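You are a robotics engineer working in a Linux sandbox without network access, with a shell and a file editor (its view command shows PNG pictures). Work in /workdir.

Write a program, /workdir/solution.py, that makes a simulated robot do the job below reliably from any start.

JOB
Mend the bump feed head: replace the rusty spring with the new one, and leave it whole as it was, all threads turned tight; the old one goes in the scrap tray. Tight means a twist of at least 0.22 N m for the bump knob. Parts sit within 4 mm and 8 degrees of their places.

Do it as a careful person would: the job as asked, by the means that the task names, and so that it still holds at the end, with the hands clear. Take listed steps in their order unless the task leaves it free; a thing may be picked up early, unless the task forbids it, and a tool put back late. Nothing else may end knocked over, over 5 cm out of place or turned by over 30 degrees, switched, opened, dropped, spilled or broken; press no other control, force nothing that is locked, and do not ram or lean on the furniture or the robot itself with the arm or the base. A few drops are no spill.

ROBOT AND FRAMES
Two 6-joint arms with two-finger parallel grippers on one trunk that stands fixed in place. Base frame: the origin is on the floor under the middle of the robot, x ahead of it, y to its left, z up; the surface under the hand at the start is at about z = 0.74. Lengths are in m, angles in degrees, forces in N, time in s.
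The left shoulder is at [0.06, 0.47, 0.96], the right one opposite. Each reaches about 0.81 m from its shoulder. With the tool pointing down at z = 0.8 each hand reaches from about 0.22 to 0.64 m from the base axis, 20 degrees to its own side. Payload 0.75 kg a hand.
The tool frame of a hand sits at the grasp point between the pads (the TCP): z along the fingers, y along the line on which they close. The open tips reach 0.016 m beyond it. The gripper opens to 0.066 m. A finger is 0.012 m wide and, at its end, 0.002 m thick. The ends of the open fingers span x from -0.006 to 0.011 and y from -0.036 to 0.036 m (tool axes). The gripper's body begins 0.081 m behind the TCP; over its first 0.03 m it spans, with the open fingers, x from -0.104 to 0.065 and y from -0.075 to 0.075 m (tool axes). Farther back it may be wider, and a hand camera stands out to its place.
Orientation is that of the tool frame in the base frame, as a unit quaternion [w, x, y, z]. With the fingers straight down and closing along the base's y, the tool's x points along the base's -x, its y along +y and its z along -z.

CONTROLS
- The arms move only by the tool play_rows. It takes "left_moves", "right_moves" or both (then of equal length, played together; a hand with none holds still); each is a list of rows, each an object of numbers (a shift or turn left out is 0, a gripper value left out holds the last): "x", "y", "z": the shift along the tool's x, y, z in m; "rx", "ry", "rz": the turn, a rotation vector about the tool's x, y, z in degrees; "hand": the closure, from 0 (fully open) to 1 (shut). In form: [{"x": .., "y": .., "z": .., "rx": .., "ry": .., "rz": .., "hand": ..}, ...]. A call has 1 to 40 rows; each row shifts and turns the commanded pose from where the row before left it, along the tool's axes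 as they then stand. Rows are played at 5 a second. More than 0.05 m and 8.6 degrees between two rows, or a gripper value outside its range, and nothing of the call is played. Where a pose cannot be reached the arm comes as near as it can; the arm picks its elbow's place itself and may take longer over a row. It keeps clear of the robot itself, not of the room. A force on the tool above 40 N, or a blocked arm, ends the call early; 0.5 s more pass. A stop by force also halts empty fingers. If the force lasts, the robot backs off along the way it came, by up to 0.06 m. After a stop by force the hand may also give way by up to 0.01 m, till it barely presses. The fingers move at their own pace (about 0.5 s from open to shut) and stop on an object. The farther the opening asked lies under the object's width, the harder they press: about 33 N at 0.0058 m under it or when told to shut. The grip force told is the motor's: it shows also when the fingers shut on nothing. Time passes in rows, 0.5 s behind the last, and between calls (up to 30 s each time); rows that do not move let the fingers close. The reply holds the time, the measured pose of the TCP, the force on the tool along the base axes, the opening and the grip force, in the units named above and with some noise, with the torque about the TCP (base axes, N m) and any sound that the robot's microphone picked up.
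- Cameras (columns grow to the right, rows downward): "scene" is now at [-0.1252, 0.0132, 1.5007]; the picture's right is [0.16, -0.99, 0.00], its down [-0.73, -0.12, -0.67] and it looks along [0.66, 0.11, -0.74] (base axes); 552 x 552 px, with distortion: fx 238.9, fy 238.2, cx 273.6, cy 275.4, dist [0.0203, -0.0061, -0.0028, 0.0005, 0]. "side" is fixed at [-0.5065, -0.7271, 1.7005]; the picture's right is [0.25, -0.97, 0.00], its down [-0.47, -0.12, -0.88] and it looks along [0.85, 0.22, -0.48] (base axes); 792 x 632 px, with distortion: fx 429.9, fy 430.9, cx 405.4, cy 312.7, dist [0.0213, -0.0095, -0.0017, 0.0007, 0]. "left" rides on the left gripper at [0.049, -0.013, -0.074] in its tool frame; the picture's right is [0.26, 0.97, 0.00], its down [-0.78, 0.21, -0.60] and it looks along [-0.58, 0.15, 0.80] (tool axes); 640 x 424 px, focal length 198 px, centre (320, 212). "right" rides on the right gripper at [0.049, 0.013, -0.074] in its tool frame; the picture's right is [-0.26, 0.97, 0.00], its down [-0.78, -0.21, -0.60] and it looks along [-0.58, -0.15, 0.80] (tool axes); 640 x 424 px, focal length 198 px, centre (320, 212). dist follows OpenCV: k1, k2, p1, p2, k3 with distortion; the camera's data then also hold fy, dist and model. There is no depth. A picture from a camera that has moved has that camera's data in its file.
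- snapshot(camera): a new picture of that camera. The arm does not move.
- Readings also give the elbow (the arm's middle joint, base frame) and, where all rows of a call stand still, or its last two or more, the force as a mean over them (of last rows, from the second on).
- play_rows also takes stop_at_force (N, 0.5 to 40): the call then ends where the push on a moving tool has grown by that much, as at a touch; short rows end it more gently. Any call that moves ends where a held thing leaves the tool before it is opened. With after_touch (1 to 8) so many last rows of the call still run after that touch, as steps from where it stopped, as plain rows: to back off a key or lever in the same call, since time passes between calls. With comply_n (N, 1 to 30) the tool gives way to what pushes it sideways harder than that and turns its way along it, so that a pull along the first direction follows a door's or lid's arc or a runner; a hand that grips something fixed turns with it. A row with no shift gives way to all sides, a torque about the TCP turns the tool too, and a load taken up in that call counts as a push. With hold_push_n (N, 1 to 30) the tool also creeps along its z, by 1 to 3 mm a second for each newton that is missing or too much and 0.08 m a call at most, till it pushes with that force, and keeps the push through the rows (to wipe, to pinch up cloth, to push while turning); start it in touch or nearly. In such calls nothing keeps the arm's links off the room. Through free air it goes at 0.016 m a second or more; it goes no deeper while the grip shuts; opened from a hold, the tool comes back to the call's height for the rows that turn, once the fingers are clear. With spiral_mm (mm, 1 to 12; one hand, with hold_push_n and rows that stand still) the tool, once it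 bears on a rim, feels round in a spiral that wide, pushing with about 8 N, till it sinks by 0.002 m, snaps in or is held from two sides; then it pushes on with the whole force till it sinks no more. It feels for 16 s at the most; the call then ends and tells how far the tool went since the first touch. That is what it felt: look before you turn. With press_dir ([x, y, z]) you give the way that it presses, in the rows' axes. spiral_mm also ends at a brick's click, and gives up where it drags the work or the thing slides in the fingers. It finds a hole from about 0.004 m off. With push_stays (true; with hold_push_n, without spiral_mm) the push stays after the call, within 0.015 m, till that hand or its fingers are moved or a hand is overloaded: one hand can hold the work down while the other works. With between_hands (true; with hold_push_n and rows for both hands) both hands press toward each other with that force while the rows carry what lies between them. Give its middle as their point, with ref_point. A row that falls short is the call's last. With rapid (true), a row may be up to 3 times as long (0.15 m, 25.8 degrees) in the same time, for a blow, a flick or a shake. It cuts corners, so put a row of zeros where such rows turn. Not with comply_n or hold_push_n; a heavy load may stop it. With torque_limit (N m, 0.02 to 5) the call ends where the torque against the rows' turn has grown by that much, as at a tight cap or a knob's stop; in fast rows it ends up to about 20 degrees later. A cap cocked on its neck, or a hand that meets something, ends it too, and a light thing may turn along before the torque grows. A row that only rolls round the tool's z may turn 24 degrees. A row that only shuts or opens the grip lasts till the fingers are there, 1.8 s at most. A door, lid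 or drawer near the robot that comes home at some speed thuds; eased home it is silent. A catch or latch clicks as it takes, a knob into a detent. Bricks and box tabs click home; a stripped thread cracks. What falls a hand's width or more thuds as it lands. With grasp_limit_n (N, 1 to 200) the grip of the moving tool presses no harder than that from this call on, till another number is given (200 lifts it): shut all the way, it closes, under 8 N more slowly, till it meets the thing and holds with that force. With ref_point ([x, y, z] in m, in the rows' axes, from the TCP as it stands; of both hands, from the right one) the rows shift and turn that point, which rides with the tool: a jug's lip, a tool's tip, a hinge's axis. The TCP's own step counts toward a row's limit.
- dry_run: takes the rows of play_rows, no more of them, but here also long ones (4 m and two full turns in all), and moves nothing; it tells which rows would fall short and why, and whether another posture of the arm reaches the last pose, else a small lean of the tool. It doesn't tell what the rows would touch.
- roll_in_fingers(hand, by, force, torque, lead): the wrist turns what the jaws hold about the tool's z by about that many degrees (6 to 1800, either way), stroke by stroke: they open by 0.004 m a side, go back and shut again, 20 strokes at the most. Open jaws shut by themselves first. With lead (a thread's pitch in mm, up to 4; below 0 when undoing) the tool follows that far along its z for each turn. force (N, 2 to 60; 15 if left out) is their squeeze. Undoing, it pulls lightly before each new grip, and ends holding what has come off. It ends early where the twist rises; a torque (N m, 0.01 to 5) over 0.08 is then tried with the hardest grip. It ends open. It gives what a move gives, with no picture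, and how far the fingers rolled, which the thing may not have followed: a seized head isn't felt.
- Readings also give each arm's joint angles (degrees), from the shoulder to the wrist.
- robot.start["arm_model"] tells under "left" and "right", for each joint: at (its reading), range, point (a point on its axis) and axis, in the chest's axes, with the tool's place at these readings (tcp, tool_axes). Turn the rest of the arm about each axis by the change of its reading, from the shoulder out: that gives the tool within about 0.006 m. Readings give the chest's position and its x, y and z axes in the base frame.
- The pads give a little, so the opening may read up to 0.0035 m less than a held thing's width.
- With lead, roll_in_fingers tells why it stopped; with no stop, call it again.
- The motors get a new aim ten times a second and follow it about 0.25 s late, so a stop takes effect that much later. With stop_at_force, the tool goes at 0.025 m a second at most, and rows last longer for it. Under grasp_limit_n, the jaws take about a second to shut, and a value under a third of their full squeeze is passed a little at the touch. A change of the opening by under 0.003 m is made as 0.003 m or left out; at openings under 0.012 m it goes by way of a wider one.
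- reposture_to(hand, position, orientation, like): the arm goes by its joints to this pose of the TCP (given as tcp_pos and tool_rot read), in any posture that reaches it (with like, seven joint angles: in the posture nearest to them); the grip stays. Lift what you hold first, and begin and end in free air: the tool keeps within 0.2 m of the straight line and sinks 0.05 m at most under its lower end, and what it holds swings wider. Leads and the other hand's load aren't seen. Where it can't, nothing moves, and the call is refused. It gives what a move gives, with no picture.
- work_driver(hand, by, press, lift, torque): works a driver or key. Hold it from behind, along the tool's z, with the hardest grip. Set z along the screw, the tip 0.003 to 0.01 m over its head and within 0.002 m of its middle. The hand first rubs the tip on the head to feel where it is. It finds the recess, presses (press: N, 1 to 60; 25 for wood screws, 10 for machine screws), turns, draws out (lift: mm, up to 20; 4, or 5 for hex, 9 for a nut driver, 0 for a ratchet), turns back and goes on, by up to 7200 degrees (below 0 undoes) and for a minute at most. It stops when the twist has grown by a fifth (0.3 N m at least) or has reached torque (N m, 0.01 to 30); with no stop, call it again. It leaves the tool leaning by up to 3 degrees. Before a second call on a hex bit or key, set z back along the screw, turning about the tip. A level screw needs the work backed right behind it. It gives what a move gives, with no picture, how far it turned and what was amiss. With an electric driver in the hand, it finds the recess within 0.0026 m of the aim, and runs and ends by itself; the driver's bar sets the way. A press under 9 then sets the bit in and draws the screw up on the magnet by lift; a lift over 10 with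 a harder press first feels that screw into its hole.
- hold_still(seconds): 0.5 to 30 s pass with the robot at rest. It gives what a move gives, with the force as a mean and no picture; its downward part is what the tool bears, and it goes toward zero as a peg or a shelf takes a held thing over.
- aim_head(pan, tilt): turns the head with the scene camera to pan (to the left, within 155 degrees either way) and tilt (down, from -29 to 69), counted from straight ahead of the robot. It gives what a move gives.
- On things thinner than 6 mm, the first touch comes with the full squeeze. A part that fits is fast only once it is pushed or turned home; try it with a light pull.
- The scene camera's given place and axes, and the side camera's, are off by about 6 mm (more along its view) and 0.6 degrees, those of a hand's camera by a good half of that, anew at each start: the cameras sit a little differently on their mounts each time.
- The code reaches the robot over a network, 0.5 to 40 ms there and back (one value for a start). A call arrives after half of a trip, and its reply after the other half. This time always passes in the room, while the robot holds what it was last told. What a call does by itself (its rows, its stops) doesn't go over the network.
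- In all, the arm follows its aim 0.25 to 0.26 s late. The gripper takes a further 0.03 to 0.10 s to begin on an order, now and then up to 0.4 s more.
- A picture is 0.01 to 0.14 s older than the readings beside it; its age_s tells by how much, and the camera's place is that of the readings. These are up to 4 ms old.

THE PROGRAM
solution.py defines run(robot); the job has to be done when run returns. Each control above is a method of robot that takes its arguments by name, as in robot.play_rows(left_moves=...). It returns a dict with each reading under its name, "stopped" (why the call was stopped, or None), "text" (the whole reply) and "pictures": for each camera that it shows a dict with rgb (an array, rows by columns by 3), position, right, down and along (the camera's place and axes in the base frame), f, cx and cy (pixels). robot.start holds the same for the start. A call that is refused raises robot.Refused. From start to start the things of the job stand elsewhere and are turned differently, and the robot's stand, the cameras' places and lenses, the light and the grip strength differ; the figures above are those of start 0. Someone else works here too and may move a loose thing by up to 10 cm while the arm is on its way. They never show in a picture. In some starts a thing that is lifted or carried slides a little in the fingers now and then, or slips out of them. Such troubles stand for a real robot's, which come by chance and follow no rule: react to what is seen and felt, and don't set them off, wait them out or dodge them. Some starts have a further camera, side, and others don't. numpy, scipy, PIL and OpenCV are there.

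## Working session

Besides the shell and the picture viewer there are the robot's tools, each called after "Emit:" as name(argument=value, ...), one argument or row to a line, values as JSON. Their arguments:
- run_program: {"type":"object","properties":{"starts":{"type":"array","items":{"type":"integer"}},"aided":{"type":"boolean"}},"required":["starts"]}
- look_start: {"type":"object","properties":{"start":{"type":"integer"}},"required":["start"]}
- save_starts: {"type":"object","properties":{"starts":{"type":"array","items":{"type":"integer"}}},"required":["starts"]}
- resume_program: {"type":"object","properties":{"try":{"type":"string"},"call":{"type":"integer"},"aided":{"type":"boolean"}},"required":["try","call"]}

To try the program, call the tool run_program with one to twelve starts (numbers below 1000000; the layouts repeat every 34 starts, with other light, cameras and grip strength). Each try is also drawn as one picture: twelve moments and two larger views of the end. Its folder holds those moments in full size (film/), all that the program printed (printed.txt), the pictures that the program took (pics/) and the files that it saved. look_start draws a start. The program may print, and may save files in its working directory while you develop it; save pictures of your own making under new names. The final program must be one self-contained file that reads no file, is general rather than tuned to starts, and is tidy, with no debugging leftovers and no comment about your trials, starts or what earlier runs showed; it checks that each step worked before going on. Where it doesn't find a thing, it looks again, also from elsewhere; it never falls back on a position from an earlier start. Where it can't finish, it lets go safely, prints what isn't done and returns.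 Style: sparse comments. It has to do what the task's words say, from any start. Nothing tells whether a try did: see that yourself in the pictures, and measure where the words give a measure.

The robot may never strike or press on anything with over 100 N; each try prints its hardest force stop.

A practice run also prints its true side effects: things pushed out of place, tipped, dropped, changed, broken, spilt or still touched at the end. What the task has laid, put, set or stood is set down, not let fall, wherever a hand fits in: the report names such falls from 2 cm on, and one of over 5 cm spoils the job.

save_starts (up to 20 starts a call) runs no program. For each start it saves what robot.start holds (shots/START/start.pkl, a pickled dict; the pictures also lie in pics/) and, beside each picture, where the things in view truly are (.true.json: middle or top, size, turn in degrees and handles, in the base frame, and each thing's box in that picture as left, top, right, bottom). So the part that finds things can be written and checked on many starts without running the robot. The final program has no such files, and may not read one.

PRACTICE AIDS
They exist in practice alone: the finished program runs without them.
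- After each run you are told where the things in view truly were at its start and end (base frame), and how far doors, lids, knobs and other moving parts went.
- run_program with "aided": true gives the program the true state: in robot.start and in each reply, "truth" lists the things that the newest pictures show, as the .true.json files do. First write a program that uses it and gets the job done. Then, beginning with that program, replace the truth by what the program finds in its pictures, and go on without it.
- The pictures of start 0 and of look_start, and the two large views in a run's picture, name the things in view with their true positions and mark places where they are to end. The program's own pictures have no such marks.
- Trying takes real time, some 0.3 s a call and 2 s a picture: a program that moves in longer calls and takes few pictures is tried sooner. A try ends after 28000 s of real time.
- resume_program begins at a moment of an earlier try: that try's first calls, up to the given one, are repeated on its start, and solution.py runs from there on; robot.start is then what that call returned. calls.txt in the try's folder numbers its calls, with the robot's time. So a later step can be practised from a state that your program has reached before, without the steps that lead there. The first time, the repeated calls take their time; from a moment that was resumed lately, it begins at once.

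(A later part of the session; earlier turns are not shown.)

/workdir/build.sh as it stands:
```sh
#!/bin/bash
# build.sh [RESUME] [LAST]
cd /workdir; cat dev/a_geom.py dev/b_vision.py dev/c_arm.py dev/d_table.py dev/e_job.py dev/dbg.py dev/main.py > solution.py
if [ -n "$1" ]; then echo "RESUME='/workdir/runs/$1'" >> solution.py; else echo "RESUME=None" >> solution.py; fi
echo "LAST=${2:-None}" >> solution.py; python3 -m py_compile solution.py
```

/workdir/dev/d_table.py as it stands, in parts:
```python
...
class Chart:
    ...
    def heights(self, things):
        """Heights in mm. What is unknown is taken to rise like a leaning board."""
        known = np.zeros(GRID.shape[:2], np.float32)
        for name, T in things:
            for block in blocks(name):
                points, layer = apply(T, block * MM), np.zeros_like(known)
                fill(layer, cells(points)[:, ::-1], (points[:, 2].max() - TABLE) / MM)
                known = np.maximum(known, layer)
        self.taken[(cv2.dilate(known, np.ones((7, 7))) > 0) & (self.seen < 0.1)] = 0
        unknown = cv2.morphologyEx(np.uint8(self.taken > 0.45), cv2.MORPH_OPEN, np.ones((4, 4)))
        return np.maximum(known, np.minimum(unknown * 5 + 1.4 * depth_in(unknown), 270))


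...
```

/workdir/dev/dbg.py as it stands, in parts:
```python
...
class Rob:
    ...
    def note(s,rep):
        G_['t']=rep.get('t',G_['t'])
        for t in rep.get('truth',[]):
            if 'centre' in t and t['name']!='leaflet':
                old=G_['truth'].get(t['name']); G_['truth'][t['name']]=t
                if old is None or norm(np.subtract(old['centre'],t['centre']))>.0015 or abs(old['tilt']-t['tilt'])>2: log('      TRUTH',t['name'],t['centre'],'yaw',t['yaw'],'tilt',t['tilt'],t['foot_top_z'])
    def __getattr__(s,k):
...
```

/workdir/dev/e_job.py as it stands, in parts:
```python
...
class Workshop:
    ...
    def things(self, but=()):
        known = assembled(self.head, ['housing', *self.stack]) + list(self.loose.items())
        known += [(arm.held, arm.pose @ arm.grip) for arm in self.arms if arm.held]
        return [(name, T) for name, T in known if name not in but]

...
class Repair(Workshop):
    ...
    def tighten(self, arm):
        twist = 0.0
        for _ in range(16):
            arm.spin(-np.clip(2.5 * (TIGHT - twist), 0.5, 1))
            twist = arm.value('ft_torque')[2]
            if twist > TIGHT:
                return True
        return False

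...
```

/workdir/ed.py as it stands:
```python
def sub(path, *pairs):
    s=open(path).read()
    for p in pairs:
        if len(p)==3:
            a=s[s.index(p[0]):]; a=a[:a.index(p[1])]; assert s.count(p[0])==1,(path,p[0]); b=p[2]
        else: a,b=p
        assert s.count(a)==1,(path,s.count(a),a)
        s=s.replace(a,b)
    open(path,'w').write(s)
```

View /workdir/v/m.png

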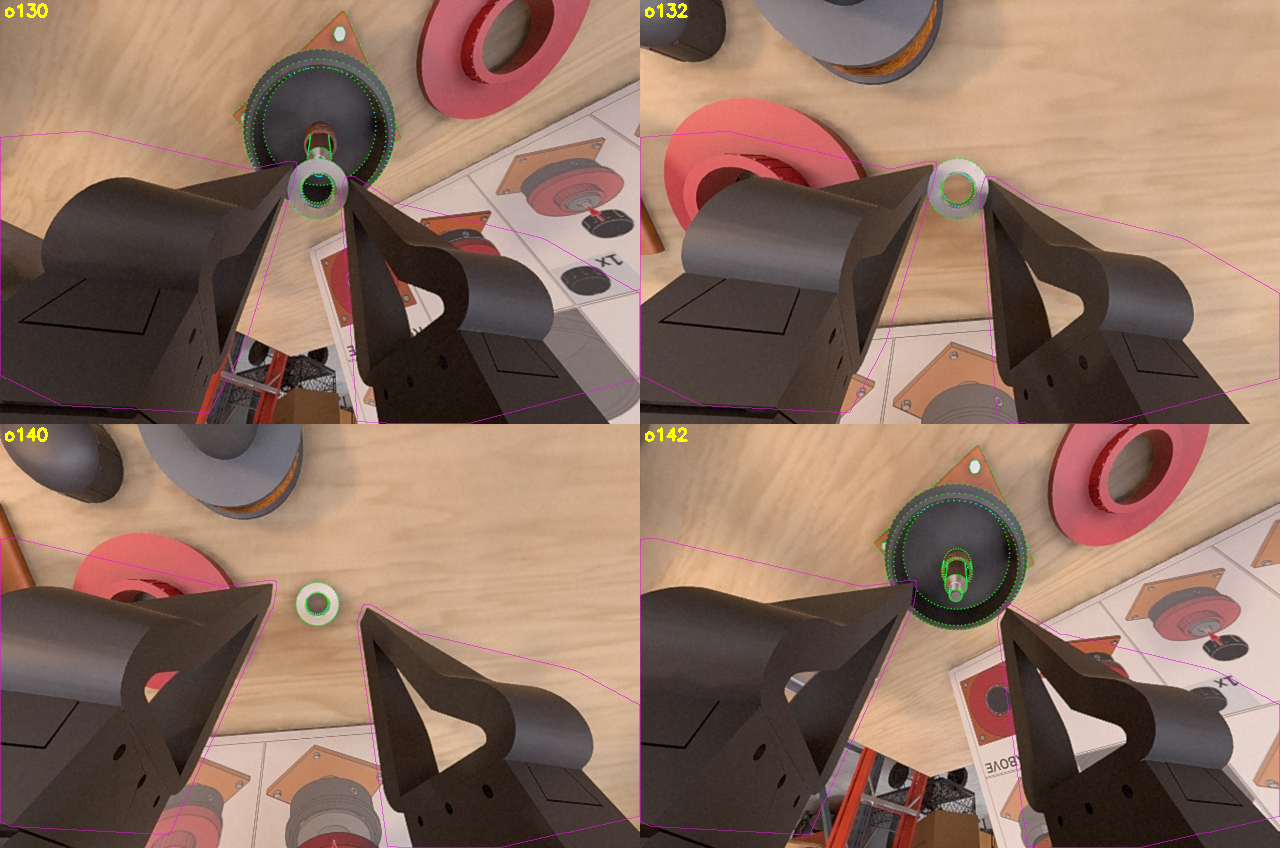

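```bash
cd /workdir; sed -i 's/unknown \* 5 + 1.4 \* depth_in(unknown)/unknown * 5 + 1.9 * depth_in(unknown)/' dev/d_table.py; sed -i "s/What is unknown is taken to rise like a leaning board\./What is unknown is taken to rise like a steeply leaning board./" dev/d_table.py; ./build.sh; sed -n 80,140p mock.py; (python3 mock.py 12 13 21 30 > v/ma.txt 2>&1 &  python3 mock.py 3 17 24 25 > v/mb.txt 2>&1; wait); cat v/ma.txt v/mb.txt | grep -v "real\|head \["
```

```text
        for name,T in [('housing',s.H),*s.parts.items()]:
            E=apply(inverse(T),e)/MM; D=rays@T[:3,:3]/MM; pr=np.array([c[:2] for c in PROFILES[name]],float); c=np.array([0,0,pr[:,1].mean()])-E
            k=np.flatnonzero(norm(np.cross(D,c),axis=1)/norm(D,axis=1)<1.5*norm(pr-[0,pr[:,1].mean()],axis=1).max())
            t=np.full(u.size,np.inf); t[k]=first_hit(name,E,D[k]); k=np.flatnonzero(t<depth); Q=E+t[k,None]*D[k]; Q=np.c_[norm(Q[:,:2],axis=1),Q[:,2]]
            A,B=pr[:-1],np.diff(pr,axis=0); w=(((Q[:,None]-A)*B).sum(2)/(B*B).sum(1)).clip(0,1); seg=norm(Q[:,None]-A-w[...,None]*B,axis=2).argmin(1)
            im[k]=np.array(COL[name])*np.where(B[seg,1]==0,1.05,.55+.12*(seg%3))[:,None]*(1+(name=='housing')*(seg>8)*1.5)[:,None]; depth[k]=t[k]
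        rgb=cv2.GaussianBlur(im.reshape(424,640,3),(0,0),.7).clip(0,255).astype(np.uint8)
        shot=dict(rgb=rgb,f=198.,cx=320,cy=212,position=G[:3,3],right=G[:3,0],down=G[:3,1],along=G[:3,2])
        return s.reply(pics={camera:shot})
if __name__=='__main__':
    for n in sys.argv[1:]:
        n,*ev=n.split(':'); os.chdir('/workdir'); E={}; exec(open('mock_events.py').read(),globals(),E) if ev else 0
        m=Mock(int(n),[eval(x,E) for x in ev]); os.makedirs(f'/tmp/mock/{n}',exist_ok=True); os.chdir(f'/tmp/mock/{n}'); os.system('rm -f *'); S['KEEP']=False; S['LOG'][0]=None; S['G_'].update(calls=0,job=None)
        print('---',n,ev); S['run'](m)
        print('   ',{k:tuple(((P[:3,3]-(s:=m.tray if k=='old spring' else m.H)[:3,3])*1e3).round().astype(int).tolist()) for k,P in m.parts.items()},m.thread,m.snap)
--- 12 []
[421 508s] DONE
    {'old spring': (3, -1, 4), 'ring': (1, 1, 60), 'spool': (0, 0, 40), 'cover': (0, 0, 58), 'knob': (0, -1, 89), 'spring': (1, 1, 34)} 0.0 True
--- 13 []
[437 525s] DONE
    {'old spring': (3, -2, 4), 'ring': (0, 0, 60), 'spool': (-1, 0, 40), 'cover': (-1, 0, 58), 'knob': (0, 0, 89), 'spring': (0, 0, 34)} 0.0007224135986469379 True
--- 21 []
[434 525s] DONE
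    {'old spring': (4, 1, 4), 'ring': (0, 0, 60), 'spool': (1, 0, 40), 'cover': (0, 0, 58), 'knob': (0, 0, 89), 'spring': (0, 0, 34)} 0.0007223502228851768 True
--- 30 []
[420 507s] DONE
    {'old spring': (2, 0, 4), 'ring': (0, 1, 60), 'spool': (0, 0, 40), 'cover': (0, 0, 58), 'knob': (0, -1, 89), 'spring': (0, 0, 34)} 0.0003615058076004125 True
--- 3 []
[436 527s] DONE
    {'old spring': (4, -1, 4), 'ring': (0, 0, 60), 'spool': (0, 0, 40), 'cover': (0, 0, 58), 'knob': (-2, -2, 89), 'spring': (0, 0, 34)} 0.0 True
--- 17 []
[440 527s] DONE
    {'old spring': (1, -2, 4), 'ring': (0, 0, 60), 'spool': (0, 0, 40), 'cover': (0, 0, 58), 'knob': (1, 0, 89), 'spring': (0, 0, 34)} 0.0007227938734440828 True
--- 24 []
[422 511s] DONE
    {'old spring': (3, -2, 4), 'ring': (0, 0, 60), 'spool': (-1, 0, 40), 'cover': (-1, 0, 58), 'knob': (1, -1, 89), 'spring': (0, 0, 34)} 0.0010834147759817628 True
--- 25 []
[389 476s] DONE
    {'old spring': (0, 1, 4), 'ring': (0, 0, 60), 'spool': (0, 0, 40), 'cover': (0, 0, 58), 'knob': (-1, 0, 89), 'spring': (0, 0, 34)} 0.0010805308991127143 True
```

```bash
cd /workdir; sed -i "s/if 'centre' in t and t\['name'\]!='leaflet':/if 'centre' in t:/" dev/dbg.py; sed -i "s/t\['tilt'\])>2: log/t['tilt'])>2: log/" dev/dbg.py; grep -n "'centre' in t" -A3 dev/dbg.py; python3 - <<'E'
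from ortho import things
print(things(0).get('leaflet'))
E
sed -i 's/^        for _ in range(16):\n            arm.spin(-np/XX/' dev/e_job.py; python3 - <<'E'
from ed import sub
sub('dev/e_job.py',('''        twist = 0.0
        for _ in range(16):''','''        twist = 0.0
        for _ in range(24):'''))
E
./build.sh
```

```text
18:            if 'centre' in t:
19-                old=G_['truth'].get(t['name']); G_['truth'][t['name']]=t
20-                if old is None or norm(np.subtract(old['centre'],t['centre']))>.0015 or abs(old['tilt']-t['tilt'])>2: log('      TRUTH',t['name'],t['centre'],'yaw',t['yaw'],'tilt',t['tilt'],t['foot_top_z'])
21-    def __getattr__(s,k):
{'name': 'leaflet', 'centre': [0.634, 0.032, 0.873], 'size': [0.42, 0.193, 0.265], 'yaw': -99.0, 'tilt': 0, 'foot_top_z': [0.74, 1.005], 'box': [221, 292, 347, 403]}
```

Emit:
run_program(
  starts=[123,124,125,126,127,128,129,130,131,132,133,148],
  aided=true,
)

```text
start 123: the program ran to its end; ended at 546 s after 402 calls; force stops 0; side effects: none; picture: runs/031_start123/film.png
truly, at the start (base frame, m): new spring middle [0.456, -0.011, 0.753], turned -20.0 degrees; head cover middle [0.42, 0.13, 0.812], turned -90.0 degrees; bump knob middle [0.42, 0.13, 0.841], turned -90.0 degrees; scrap tray top [0.344, -0.085, 0.744], turned 174.0 degrees; scrap tray middle [0.344, -0.085, 0.751], turned 174.0 degrees; leaflet middle [0.618, 0.027, 0.873], turned -87.0 degrees
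truly, at the end (base frame, m): new spring middle [0.42, 0.128, 0.787], turned -16.0 degrees; head cover middle [0.42, 0.13, 0.812], turned -90.0 degrees; bump knob middle [0.42, 0.13, 0.841], turned 119.0 degrees; rusty spring middle [0.347, -0.085, 0.757], turned -113.0 degrees; scrap tray top [0.344, -0.085, 0.744], turned 174.0 degrees; scrap tray middle [0.344, -0.085, 0.751], turned 174.0 degrees; hose coupler middle [0.27, 0.725, 0.765], turned -90.0 degrees; nozzle cap middle [0.345, 0.75, 0.748], turned -90.0 degrees
[18 22s] head [410.9 129. ] left {'tray': ('[ -72.9 -215. ]', 174), 'spring': ('[  37.5 -144. ]', 0)}
[402 546s] DONE
[402 546s] real 817 cpu 33

start 124: the program ran to its end; ended at 509 s after 376 calls; force stops 0; side effects: none; picture: runs/031_start124/film.png
truly, at the start (base frame, m): new spring middle [0.458, 0.146, 0.753], turned 60.0 degrees; head cover middle [0.37, 0.08, 0.812], turned -90.0 degrees; bump knob middle [0.37, 0.08, 0.841], turned -90.0 degrees; scrap tray top [0.39, -0.17, 0.744], turned -90.0 degrees; scrap tray middle [0.39, -0.17, 0.751], turned -90.0 degrees; leaflet middle [0.611, 0.122, 0.873], turned -93.0 degrees
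truly, at the end (base frame, m): new spring middle [0.372, 0.08, 0.787], turned 48.0 degrees; head cover middle [0.37, 0.08, 0.812], turned -89.0 degrees; bump knob middle [0.37, 0.08, 0.841], turned 122.0 degrees; rusty spring middle [0.393, -0.168, 0.757], turned -117.0 degrees; scrap tray top [0.39, -0.17, 0.744], turned -90.0 degrees; scrap tray middle [0.39, -0.17, 0.751], turned -90.0 degrees; nozzle cap middle [0.295, 0.7, 0.748], turned -90.0 degrees
[18 23s] head [366.1  68.8] left {'tray': ('[  35.9 -248.8]', 96), 'spring': ('[84.2 70.4]', 0)}
[376 509s] DONE
[376 509s] real 765 cpu 32

start 125: the program ran to its end; ended at 531 s after 388 calls; force stops 0; side effects: none; picture: runs/031_start125/film.png
truly, at the start (base frame, m): new spring middle [0.284, -0.014, 0.753], turned 144.0 degrees; head cover middle [0.37, 0.08, 0.812], turned -90.0 degrees; bump knob middle [0.37, 0.08, 0.841], turned -90.0 degrees; scrap tray top [0.39, -0.17, 0.744], turned -90.0 degrees; scrap tray middle [0.39, -0.17, 0.751], turned -90.0 degrees; leaflet middle [0.641, 0.056, 0.873], turned -93.0 degrees
truly, at the end (base frame, m): new spring middle [0.372, 0.081, 0.787], turned 158.0 degrees; head cover middle [0.37, 0.08, 0.812], turned -90.0 degrees; bump knob middle [0.37, 0.08, 0.841], turned 105.0 degrees; rusty spring middle [0.393, -0.167, 0.757], turned -115.0 degrees; scrap tray top [0.39, -0.17, 0.744], turned -90.0 degrees; scrap tray middle [0.39, -0.17, 0.751], turned -90.0 degrees; hose coupler middle [0.22, 0.675, 0.765], turned -90.0 degrees; nozzle cap middle [0.295, 0.7, 0.748], turned -90.0 degrees
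[18 23s] head [372.6  72.4] left {'tray': ('[  23.4 -250.4]', 90), 'spring': ('[-84.6 -94.6]', 0)}
[388 531s] DONE
[388 531s] real 817 cpu 30

start 126: the program ran to its end; ended at 537 s after 392 calls; force stops 0; side effects: none; picture: runs/031_start126/film.png
truly, at the start (base frame, m): new spring middle [0.361, 0.075, 0.753], turned 148.0 degrees; wound spool middle [0.42, 0.18, 0.805], turned -90.0 degrees; head cover middle [0.42, 0.18, 0.812], turned -90.0 degrees; bump knob middle [0.42, 0.18, 0.841], turned -90.0 degrees; scrap tray top [0.44, -0.07, 0.744], turned -90.0 degrees; scrap tray middle [0.44, -0.07, 0.751], turned -90.0 degrees; leaflet middle [0.614, 0.294, 0.873], turned -86.0 degrees
truly, at the end (base frame, m): new spring middle [0.421, 0.181, 0.787], turned 161.0 degrees; head cover middle [0.42, 0.18, 0.812], turned -91.0 degrees; bump knob middle [0.42, 0.18, 0.841], turned 118.0 degrees; rusty spring middle [0.444, -0.068, 0.757], turned -122.0 degrees; scrap tray top [0.44, -0.07, 0.744], turned -90.0 degrees; leaflet middle [0.614, 0.294, 0.873], turned -86.0 degrees; scrap tray middle [0.44, -0.07, 0.751], turned -90.0 degrees
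[18 23s] head [422.3 182.2] left {'tray': ('[  23.7 -250.2]', 90), 'spring': ('[ -59.3 -104.3]', 0)}
[392 536s] DONE
[392 536s] real 811 cpu 32

start 127: the program ran to its end; ended at 514 s after 370 calls; force stops 0; side effects: none; picture: runs/031_start127/film.png
truly, at the start (base frame, m): new spring middle [0.549, -0.176, 0.753], turned -135.0 degrees; head cover middle [0.495, -0.099, 0.812], turned -135.0 degrees; bump knob middle [0.495, -0.099, 0.841], turned -135.0 degrees; scrap tray top [0.352, -0.13, 0.744], turned 134.0 degrees; scrap tray middle [0.352, -0.13, 0.751], turned 134.0 degrees; leaflet middle [0.626, -0.353, 0.873], turned -141.0 degrees
truly, at the end (base frame, m): new spring middle [0.494, -0.097, 0.787], turned -65.0 degrees; head cover middle [0.495, -0.099, 0.812], turned -135.0 degrees; bump knob middle [0.495, -0.099, 0.841], turned 91.0 degrees; rusty spring middle [0.35, -0.129, 0.757], turned -125.0 degrees; scrap tray top [0.352, -0.13, 0.744], turned 134.0 degrees; scrap tray middle [0.352, -0.13, 0.751], turned 134.0 degrees; leaflet middle [0.627, -0.354, 0.873], turned -141.0 degrees
[18 23s] head [495. -86.] right {'tray': ('[-141.  -32.]', 138), 'spring': ('[ 55.4 -75.6]', 0)}
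[370 514s] DONE
[370 514s] real 764 cpu 29

start 128: the program ran to its end; ended at 485 s after 362 calls; force stops 0; side effects: none; picture: runs/031_start128/film.png
truly, at the start (base frame, m): new spring middle [0.302, 0.173, 0.753], turned 4.0 degrees; head cover middle [0.42, 0.18, 0.812], turned -90.0 degrees; bump knob middle [0.42, 0.18, 0.841], turned -90.0 degrees; scrap tray top [0.432, 0.035, 0.744], turned -47.0 degrees; scrap tray middle [0.432, 0.035, 0.751], turned -47.0 degrees; leaflet middle [0.651, 0.149, 0.873], turned -92.0 degrees
truly, at the end (base frame, m): new spring middle [0.42, 0.178, 0.787], turned 15.0 degrees; head cover middle [0.42, 0.18, 0.812], turned -90.0 degrees; bump knob middle [0.42, 0.18, 0.841], turned 115.0 degrees; rusty spring middle [0.434, 0.038, 0.757], turned -97.0 degrees; scrap tray top [0.432, 0.035, 0.744], turned -47.0 degrees; hose coupler middle [0.27, 0.775, 0.765], turned -90.0 degrees
[18 21s] head [412.5 177.2] left {'tray': ('[  15.5 -145.2]', 132), 'spring': ('[-118.1   -8.2]', 0)}
[362 484s] DONE
[362 484s] real 733 cpu 28

start 129: the program ran to its end; ended at 526 s after 381 calls; force stops 0; side effects: none; picture: runs/031_start129/film.png
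truly, at the start (base frame, m): new spring middle [0.49, 0.15, 0.753], turned 130.0 degrees; head cover middle [0.42, 0.03, 0.812], turned -90.0 degrees; bump knob middle [0.42, 0.03, 0.841], turned -90.0 degrees; scrap tray top [0.44, -0.22, 0.744], turned -90.0 degrees; scrap tray middle [0.44, -0.22, 0.751], turned -90.0 degrees; leaflet middle [0.695, -0.009, 0.873], turned -95.0 degrees
truly, at the end (base frame, m): head cover middle [0.42, 0.03, 0.812], turned -90.0 degrees; bump knob middle [0.42, 0.03, 0.841], turned 117.0 degrees; rusty spring middle [0.442, -0.217, 0.757], turned -130.0 degrees; scrap tray top [0.44, -0.22, 0.744], turned -90.0 degrees; hose coupler middle [0.27, 0.625, 0.765], turned -90.0 degrees; scrap tray middle [0.44, -0.22, 0.751], turned -90.0 degrees; nozzle cap middle [0.345, 0.65, 0.748], turned -90.0 degrees
[18 23s] head [423.1  27.5] left {'tray': ('[  22.9 -251.5]', 90), 'spring': ('[ 68.7 118.2]', 0)}
[381 526s] DONE
[381 526s] real 789 cpu 32

start 130: the program ran to its end; ended at 552 s after 413 calls; force stops 0; side effects: none; picture: runs/031_start130/film.png
truly, at the start (base frame, m): new spring middle [0.314, 0.018, 0.753], turned -89.0 degrees; head cover middle [0.42, 0.08, 0.812], turned -90.0 degrees; bump knob middle [0.42, 0.08, 0.841], turned -90.0 degrees; scrap tray top [0.44, -0.17, 0.744], turned -90.0 degrees; scrap tray middle [0.44, -0.17, 0.751], turned -90.0 degrees; leaflet middle [0.69, 0.165, 0.873], turned -75.0 degrees
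truly, at the end (base frame, m): new spring middle [0.418, 0.08, 0.787], turned -73.0 degrees; head cover middle [0.42, 0.08, 0.812], turned -88.0 degrees; bump knob middle [0.42, 0.08, 0.841], turned 104.0 degrees; rusty spring middle [0.442, -0.165, 0.757], turned -130.0 degrees; scrap tray top [0.44, -0.17, 0.744], turned -90.0 degrees; hose coupler middle [0.27, 0.675, 0.765], turned -90.0 degrees; scrap tray middle [0.44, -0.17, 0.751], turned -90.0 degrees; nozzle cap middle [0.345, 0.7, 0.748], turned -90.0 degrees
[18 22s] head [419.5  74.8] left {'tray': ('[  36.5 -250.8]', 96), 'spring': ('[-102.6  -67.6]', 0)}
[413 552s] DONE
[413 552s] real 845 cpu 32

start 131: the program ran to its end; ended at 580 s after 440 calls; force stops 0; side effects: none; picture: runs/031_start131/film.png
truly, at the start (base frame, m): new spring middle [0.35, 0.067, 0.753], turned 26.0 degrees; head cover middle [0.37, 0.18, 0.812], turned -90.0 degrees; bump knob middle [0.37, 0.18, 0.841], turned -90.0 degrees; scrap tray top [0.39, -0.07, 0.744], turned -90.0 degrees; scrap tray middle [0.39, -0.07, 0.751], turned -90.0 degrees; leaflet middle [0.606, 0.147, 0.873], turned -91.0 degrees
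truly, at the end (base frame, m): new spring middle [0.371, 0.179, 0.787], turned 37.0 degrees; head cover middle [0.37, 0.18, 0.812], turned -90.0 degrees; bump knob middle [0.37, 0.18, 0.841], turned 93.0 degrees; rusty spring middle [0.393, -0.068, 0.757], turned -127.0 degrees; scrap tray top [0.39, -0.07, 0.744], turned -90.0 degrees; leaflet middle [0.606, 0.147, 0.873], turned -91.0 degrees; scrap tray middle [0.39, -0.07, 0.751], turned -90.0 degrees
[18 22s] head [364.6 191.3] left {'tray': ('[  29.4 -251.3]', 90), 'spring': ('[ -16.5 -114.2]', 0)}
[363 443s] MISHAP the thread has not caught
[440 580s] DONE
[440 580s] real 884 cpu 33

start 132: the program ran to its end; ended at 535 s after 406 calls; force stops 0; side effects: none; picture: runs/031_start132/film.png
truly, at the start (base frame, m): new spring middle [0.287, 0.003, 0.753], turned 34.0 degrees; head cover middle [0.37, 0.13, 0.812], turned -90.0 degrees; bump knob middle [0.37, 0.13, 0.841], turned -90.0 degrees; scrap tray top [0.39, -0.12, 0.744], turned -90.0 degrees; scrap tray middle [0.39, -0.12, 0.751], turned -90.0 degrees; leaflet middle [0.568, 0.012, 0.873], turned -86.0 degrees
truly, at the end (base frame, m): new spring middle [0.371, 0.13, 0.787], turned 52.0 degrees; head cover middle [0.37, 0.13, 0.812], turned -90.0 degrees; bump knob middle [0.37, 0.13, 0.841], turned 105.0 degrees; rusty spring middle [0.394, -0.116, 0.757], turned -89.0 degrees; scrap tray top [0.39, -0.12, 0.744], turned -90.0 degrees; scrap tray middle [0.39, -0.12, 0.751], turned -90.0 degrees; hose coupler middle [0.22, 0.725, 0.765], turned -90.0 degrees; nozzle cap middle [0.295, 0.75, 0.748], turned -90.0 degrees
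[18 23s] head [377.  133.3] left {'tray': ('[  29.  -251.3]', 90), 'spring': ('[ -78.8 -129.4]', 0)}
[406 535s] DONE
[406 535s] real 841 cpu 33

start 133: the program ran to its end; ended at 509 s after 387 calls; force stops 0; side effects: none; picture: runs/031_start133/film.png
truly, at the start (base frame, m): new spring middle [0.529, 0.285, 0.753], turned -131.0 degrees; head cover middle [0.47, 0.18, 0.812], turned -90.0 degrees; bump knob middle [0.47, 0.18, 0.841], turned -90.0 degrees; scrap tray top [0.49, -0.07, 0.744], turned -90.0 degrees; scrap tray middle [0.49, -0.07, 0.751], turned -90.0 degrees; leaflet middle [0.728, 0.284, 0.873], turned -85.0 degrees
truly, at the end (base frame, m): head cover middle [0.47, 0.18, 0.812], turned -91.0 degrees; bump knob middle [0.47, 0.18, 0.841], turned 101.0 degrees; rusty spring middle [0.484, -0.064, 0.757], turned -129.0 degrees; scrap tray top [0.49, -0.07, 0.744], turned -90.0 degrees
[18 22s] head [466.9 179.8] left {'tray': ('[  29.1 -251.8]', 90), 'spring': ('[ 57.6 106.6]', 0)}
[387 509s] DONE
[387 509s] real 751 cpu 31

start 148: the program ran to its end; ended at 543 s after 404 calls; force stops 0; side effects: none; picture: runs/031_start148/film.png
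truly, at the start (base frame, m): new spring middle [0.386, -0.008, 0.753], turned 170.0 degrees; head cover middle [0.37, 0.13, 0.812], turned -90.0 degrees; bump knob middle [0.37, 0.13, 0.841], turned -90.0 degrees; scrap tray top [0.39, -0.12, 0.744], turned -90.0 degrees; leaflet middle [0.591, 0.231, 0.873], turned -90.0 degrees; scrap tray middle [0.39, -0.12, 0.751], turned -90.0 degrees
truly, at the end (base frame, m): new spring middle [0.369, 0.128, 0.787], turned -169.0 degrees; head cover middle [0.37, 0.13, 0.812], turned -90.0 degrees; bump knob middle [0.37, 0.13, 0.841], turned 121.0 degrees; rusty spring middle [0.392, -0.117, 0.757], turned -134.0 degrees; scrap tray top [0.39, -0.12, 0.744], turned -90.0 degrees; leaflet middle [0.591, 0.231, 0.873], turned -90.0 degrees; scrap tray middle [0.39, -0.12, 0.751], turned -90.0 degrees
[18 23s] head [369.6 136. ] left {'tray': ('[  32.4 -250. ]', 90), 'spring': ('[  21.9 -138.4]', 0)}
[404 543s] DONE
[404 543s] real 802 cpu 33
```

```bash
cd /workdir && ls && python3 dig.py 031 127 | head -80
```

```text
G1.json
G2.json
__pycache__
bak
build.sh
dev
dig.py
ed.py
final.sh
fing.pkl
geo.py
geo0.py
lib.py
mk.py
mock.py
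mock_events.py
mont.py
old
ortho.py
pics
runs
shots
solution.py
start0
summ.py
t1.py
t10.py
t11.py
t12.py
t13.py
t14.py
t15.py
t16.py
t17.py
t18.py
t19.py
t2.py
t20.py
t21.py
t22.py
t23.py
t24.py
t25.py
t26.py
t27.py
t28.py
t29.py
t3.py
t30.py
t31.py
t4.py
t5.py
t6.py
t7.py
t8.py
t9.py
v
vis0.py
zoom.py
127 | 18:s0 fit spring q0.0 d0 t0; 203:MOVED thrust ring 53; snap@22 | Tz 0.4 0.64
```

```bash
cd /workdir && mkdir -p bak/031 && cp -r dev/* bak/031/ && cat final.sh && wc -l dev/*.py
```

```text
#!/bin/bash
cd /workdir; cat dev/a_geom.py dev/b_vision.py dev/c_arm.py dev/d_table.py dev/e_job.py dev/f_run.py > solution.py; python3 -m py_compile solution.py
   94 dev/a_geom.py
  218 dev/b_vision.py
  280 dev/c_arm.py
  182 dev/d_table.py
   97 dev/dbg.py
  679 dev/e_job.py
   20 dev/f_run.py
   23 dev/main.py
   38 dev/x_body.py
   15 dev/x_body2.py
 1646 total
```

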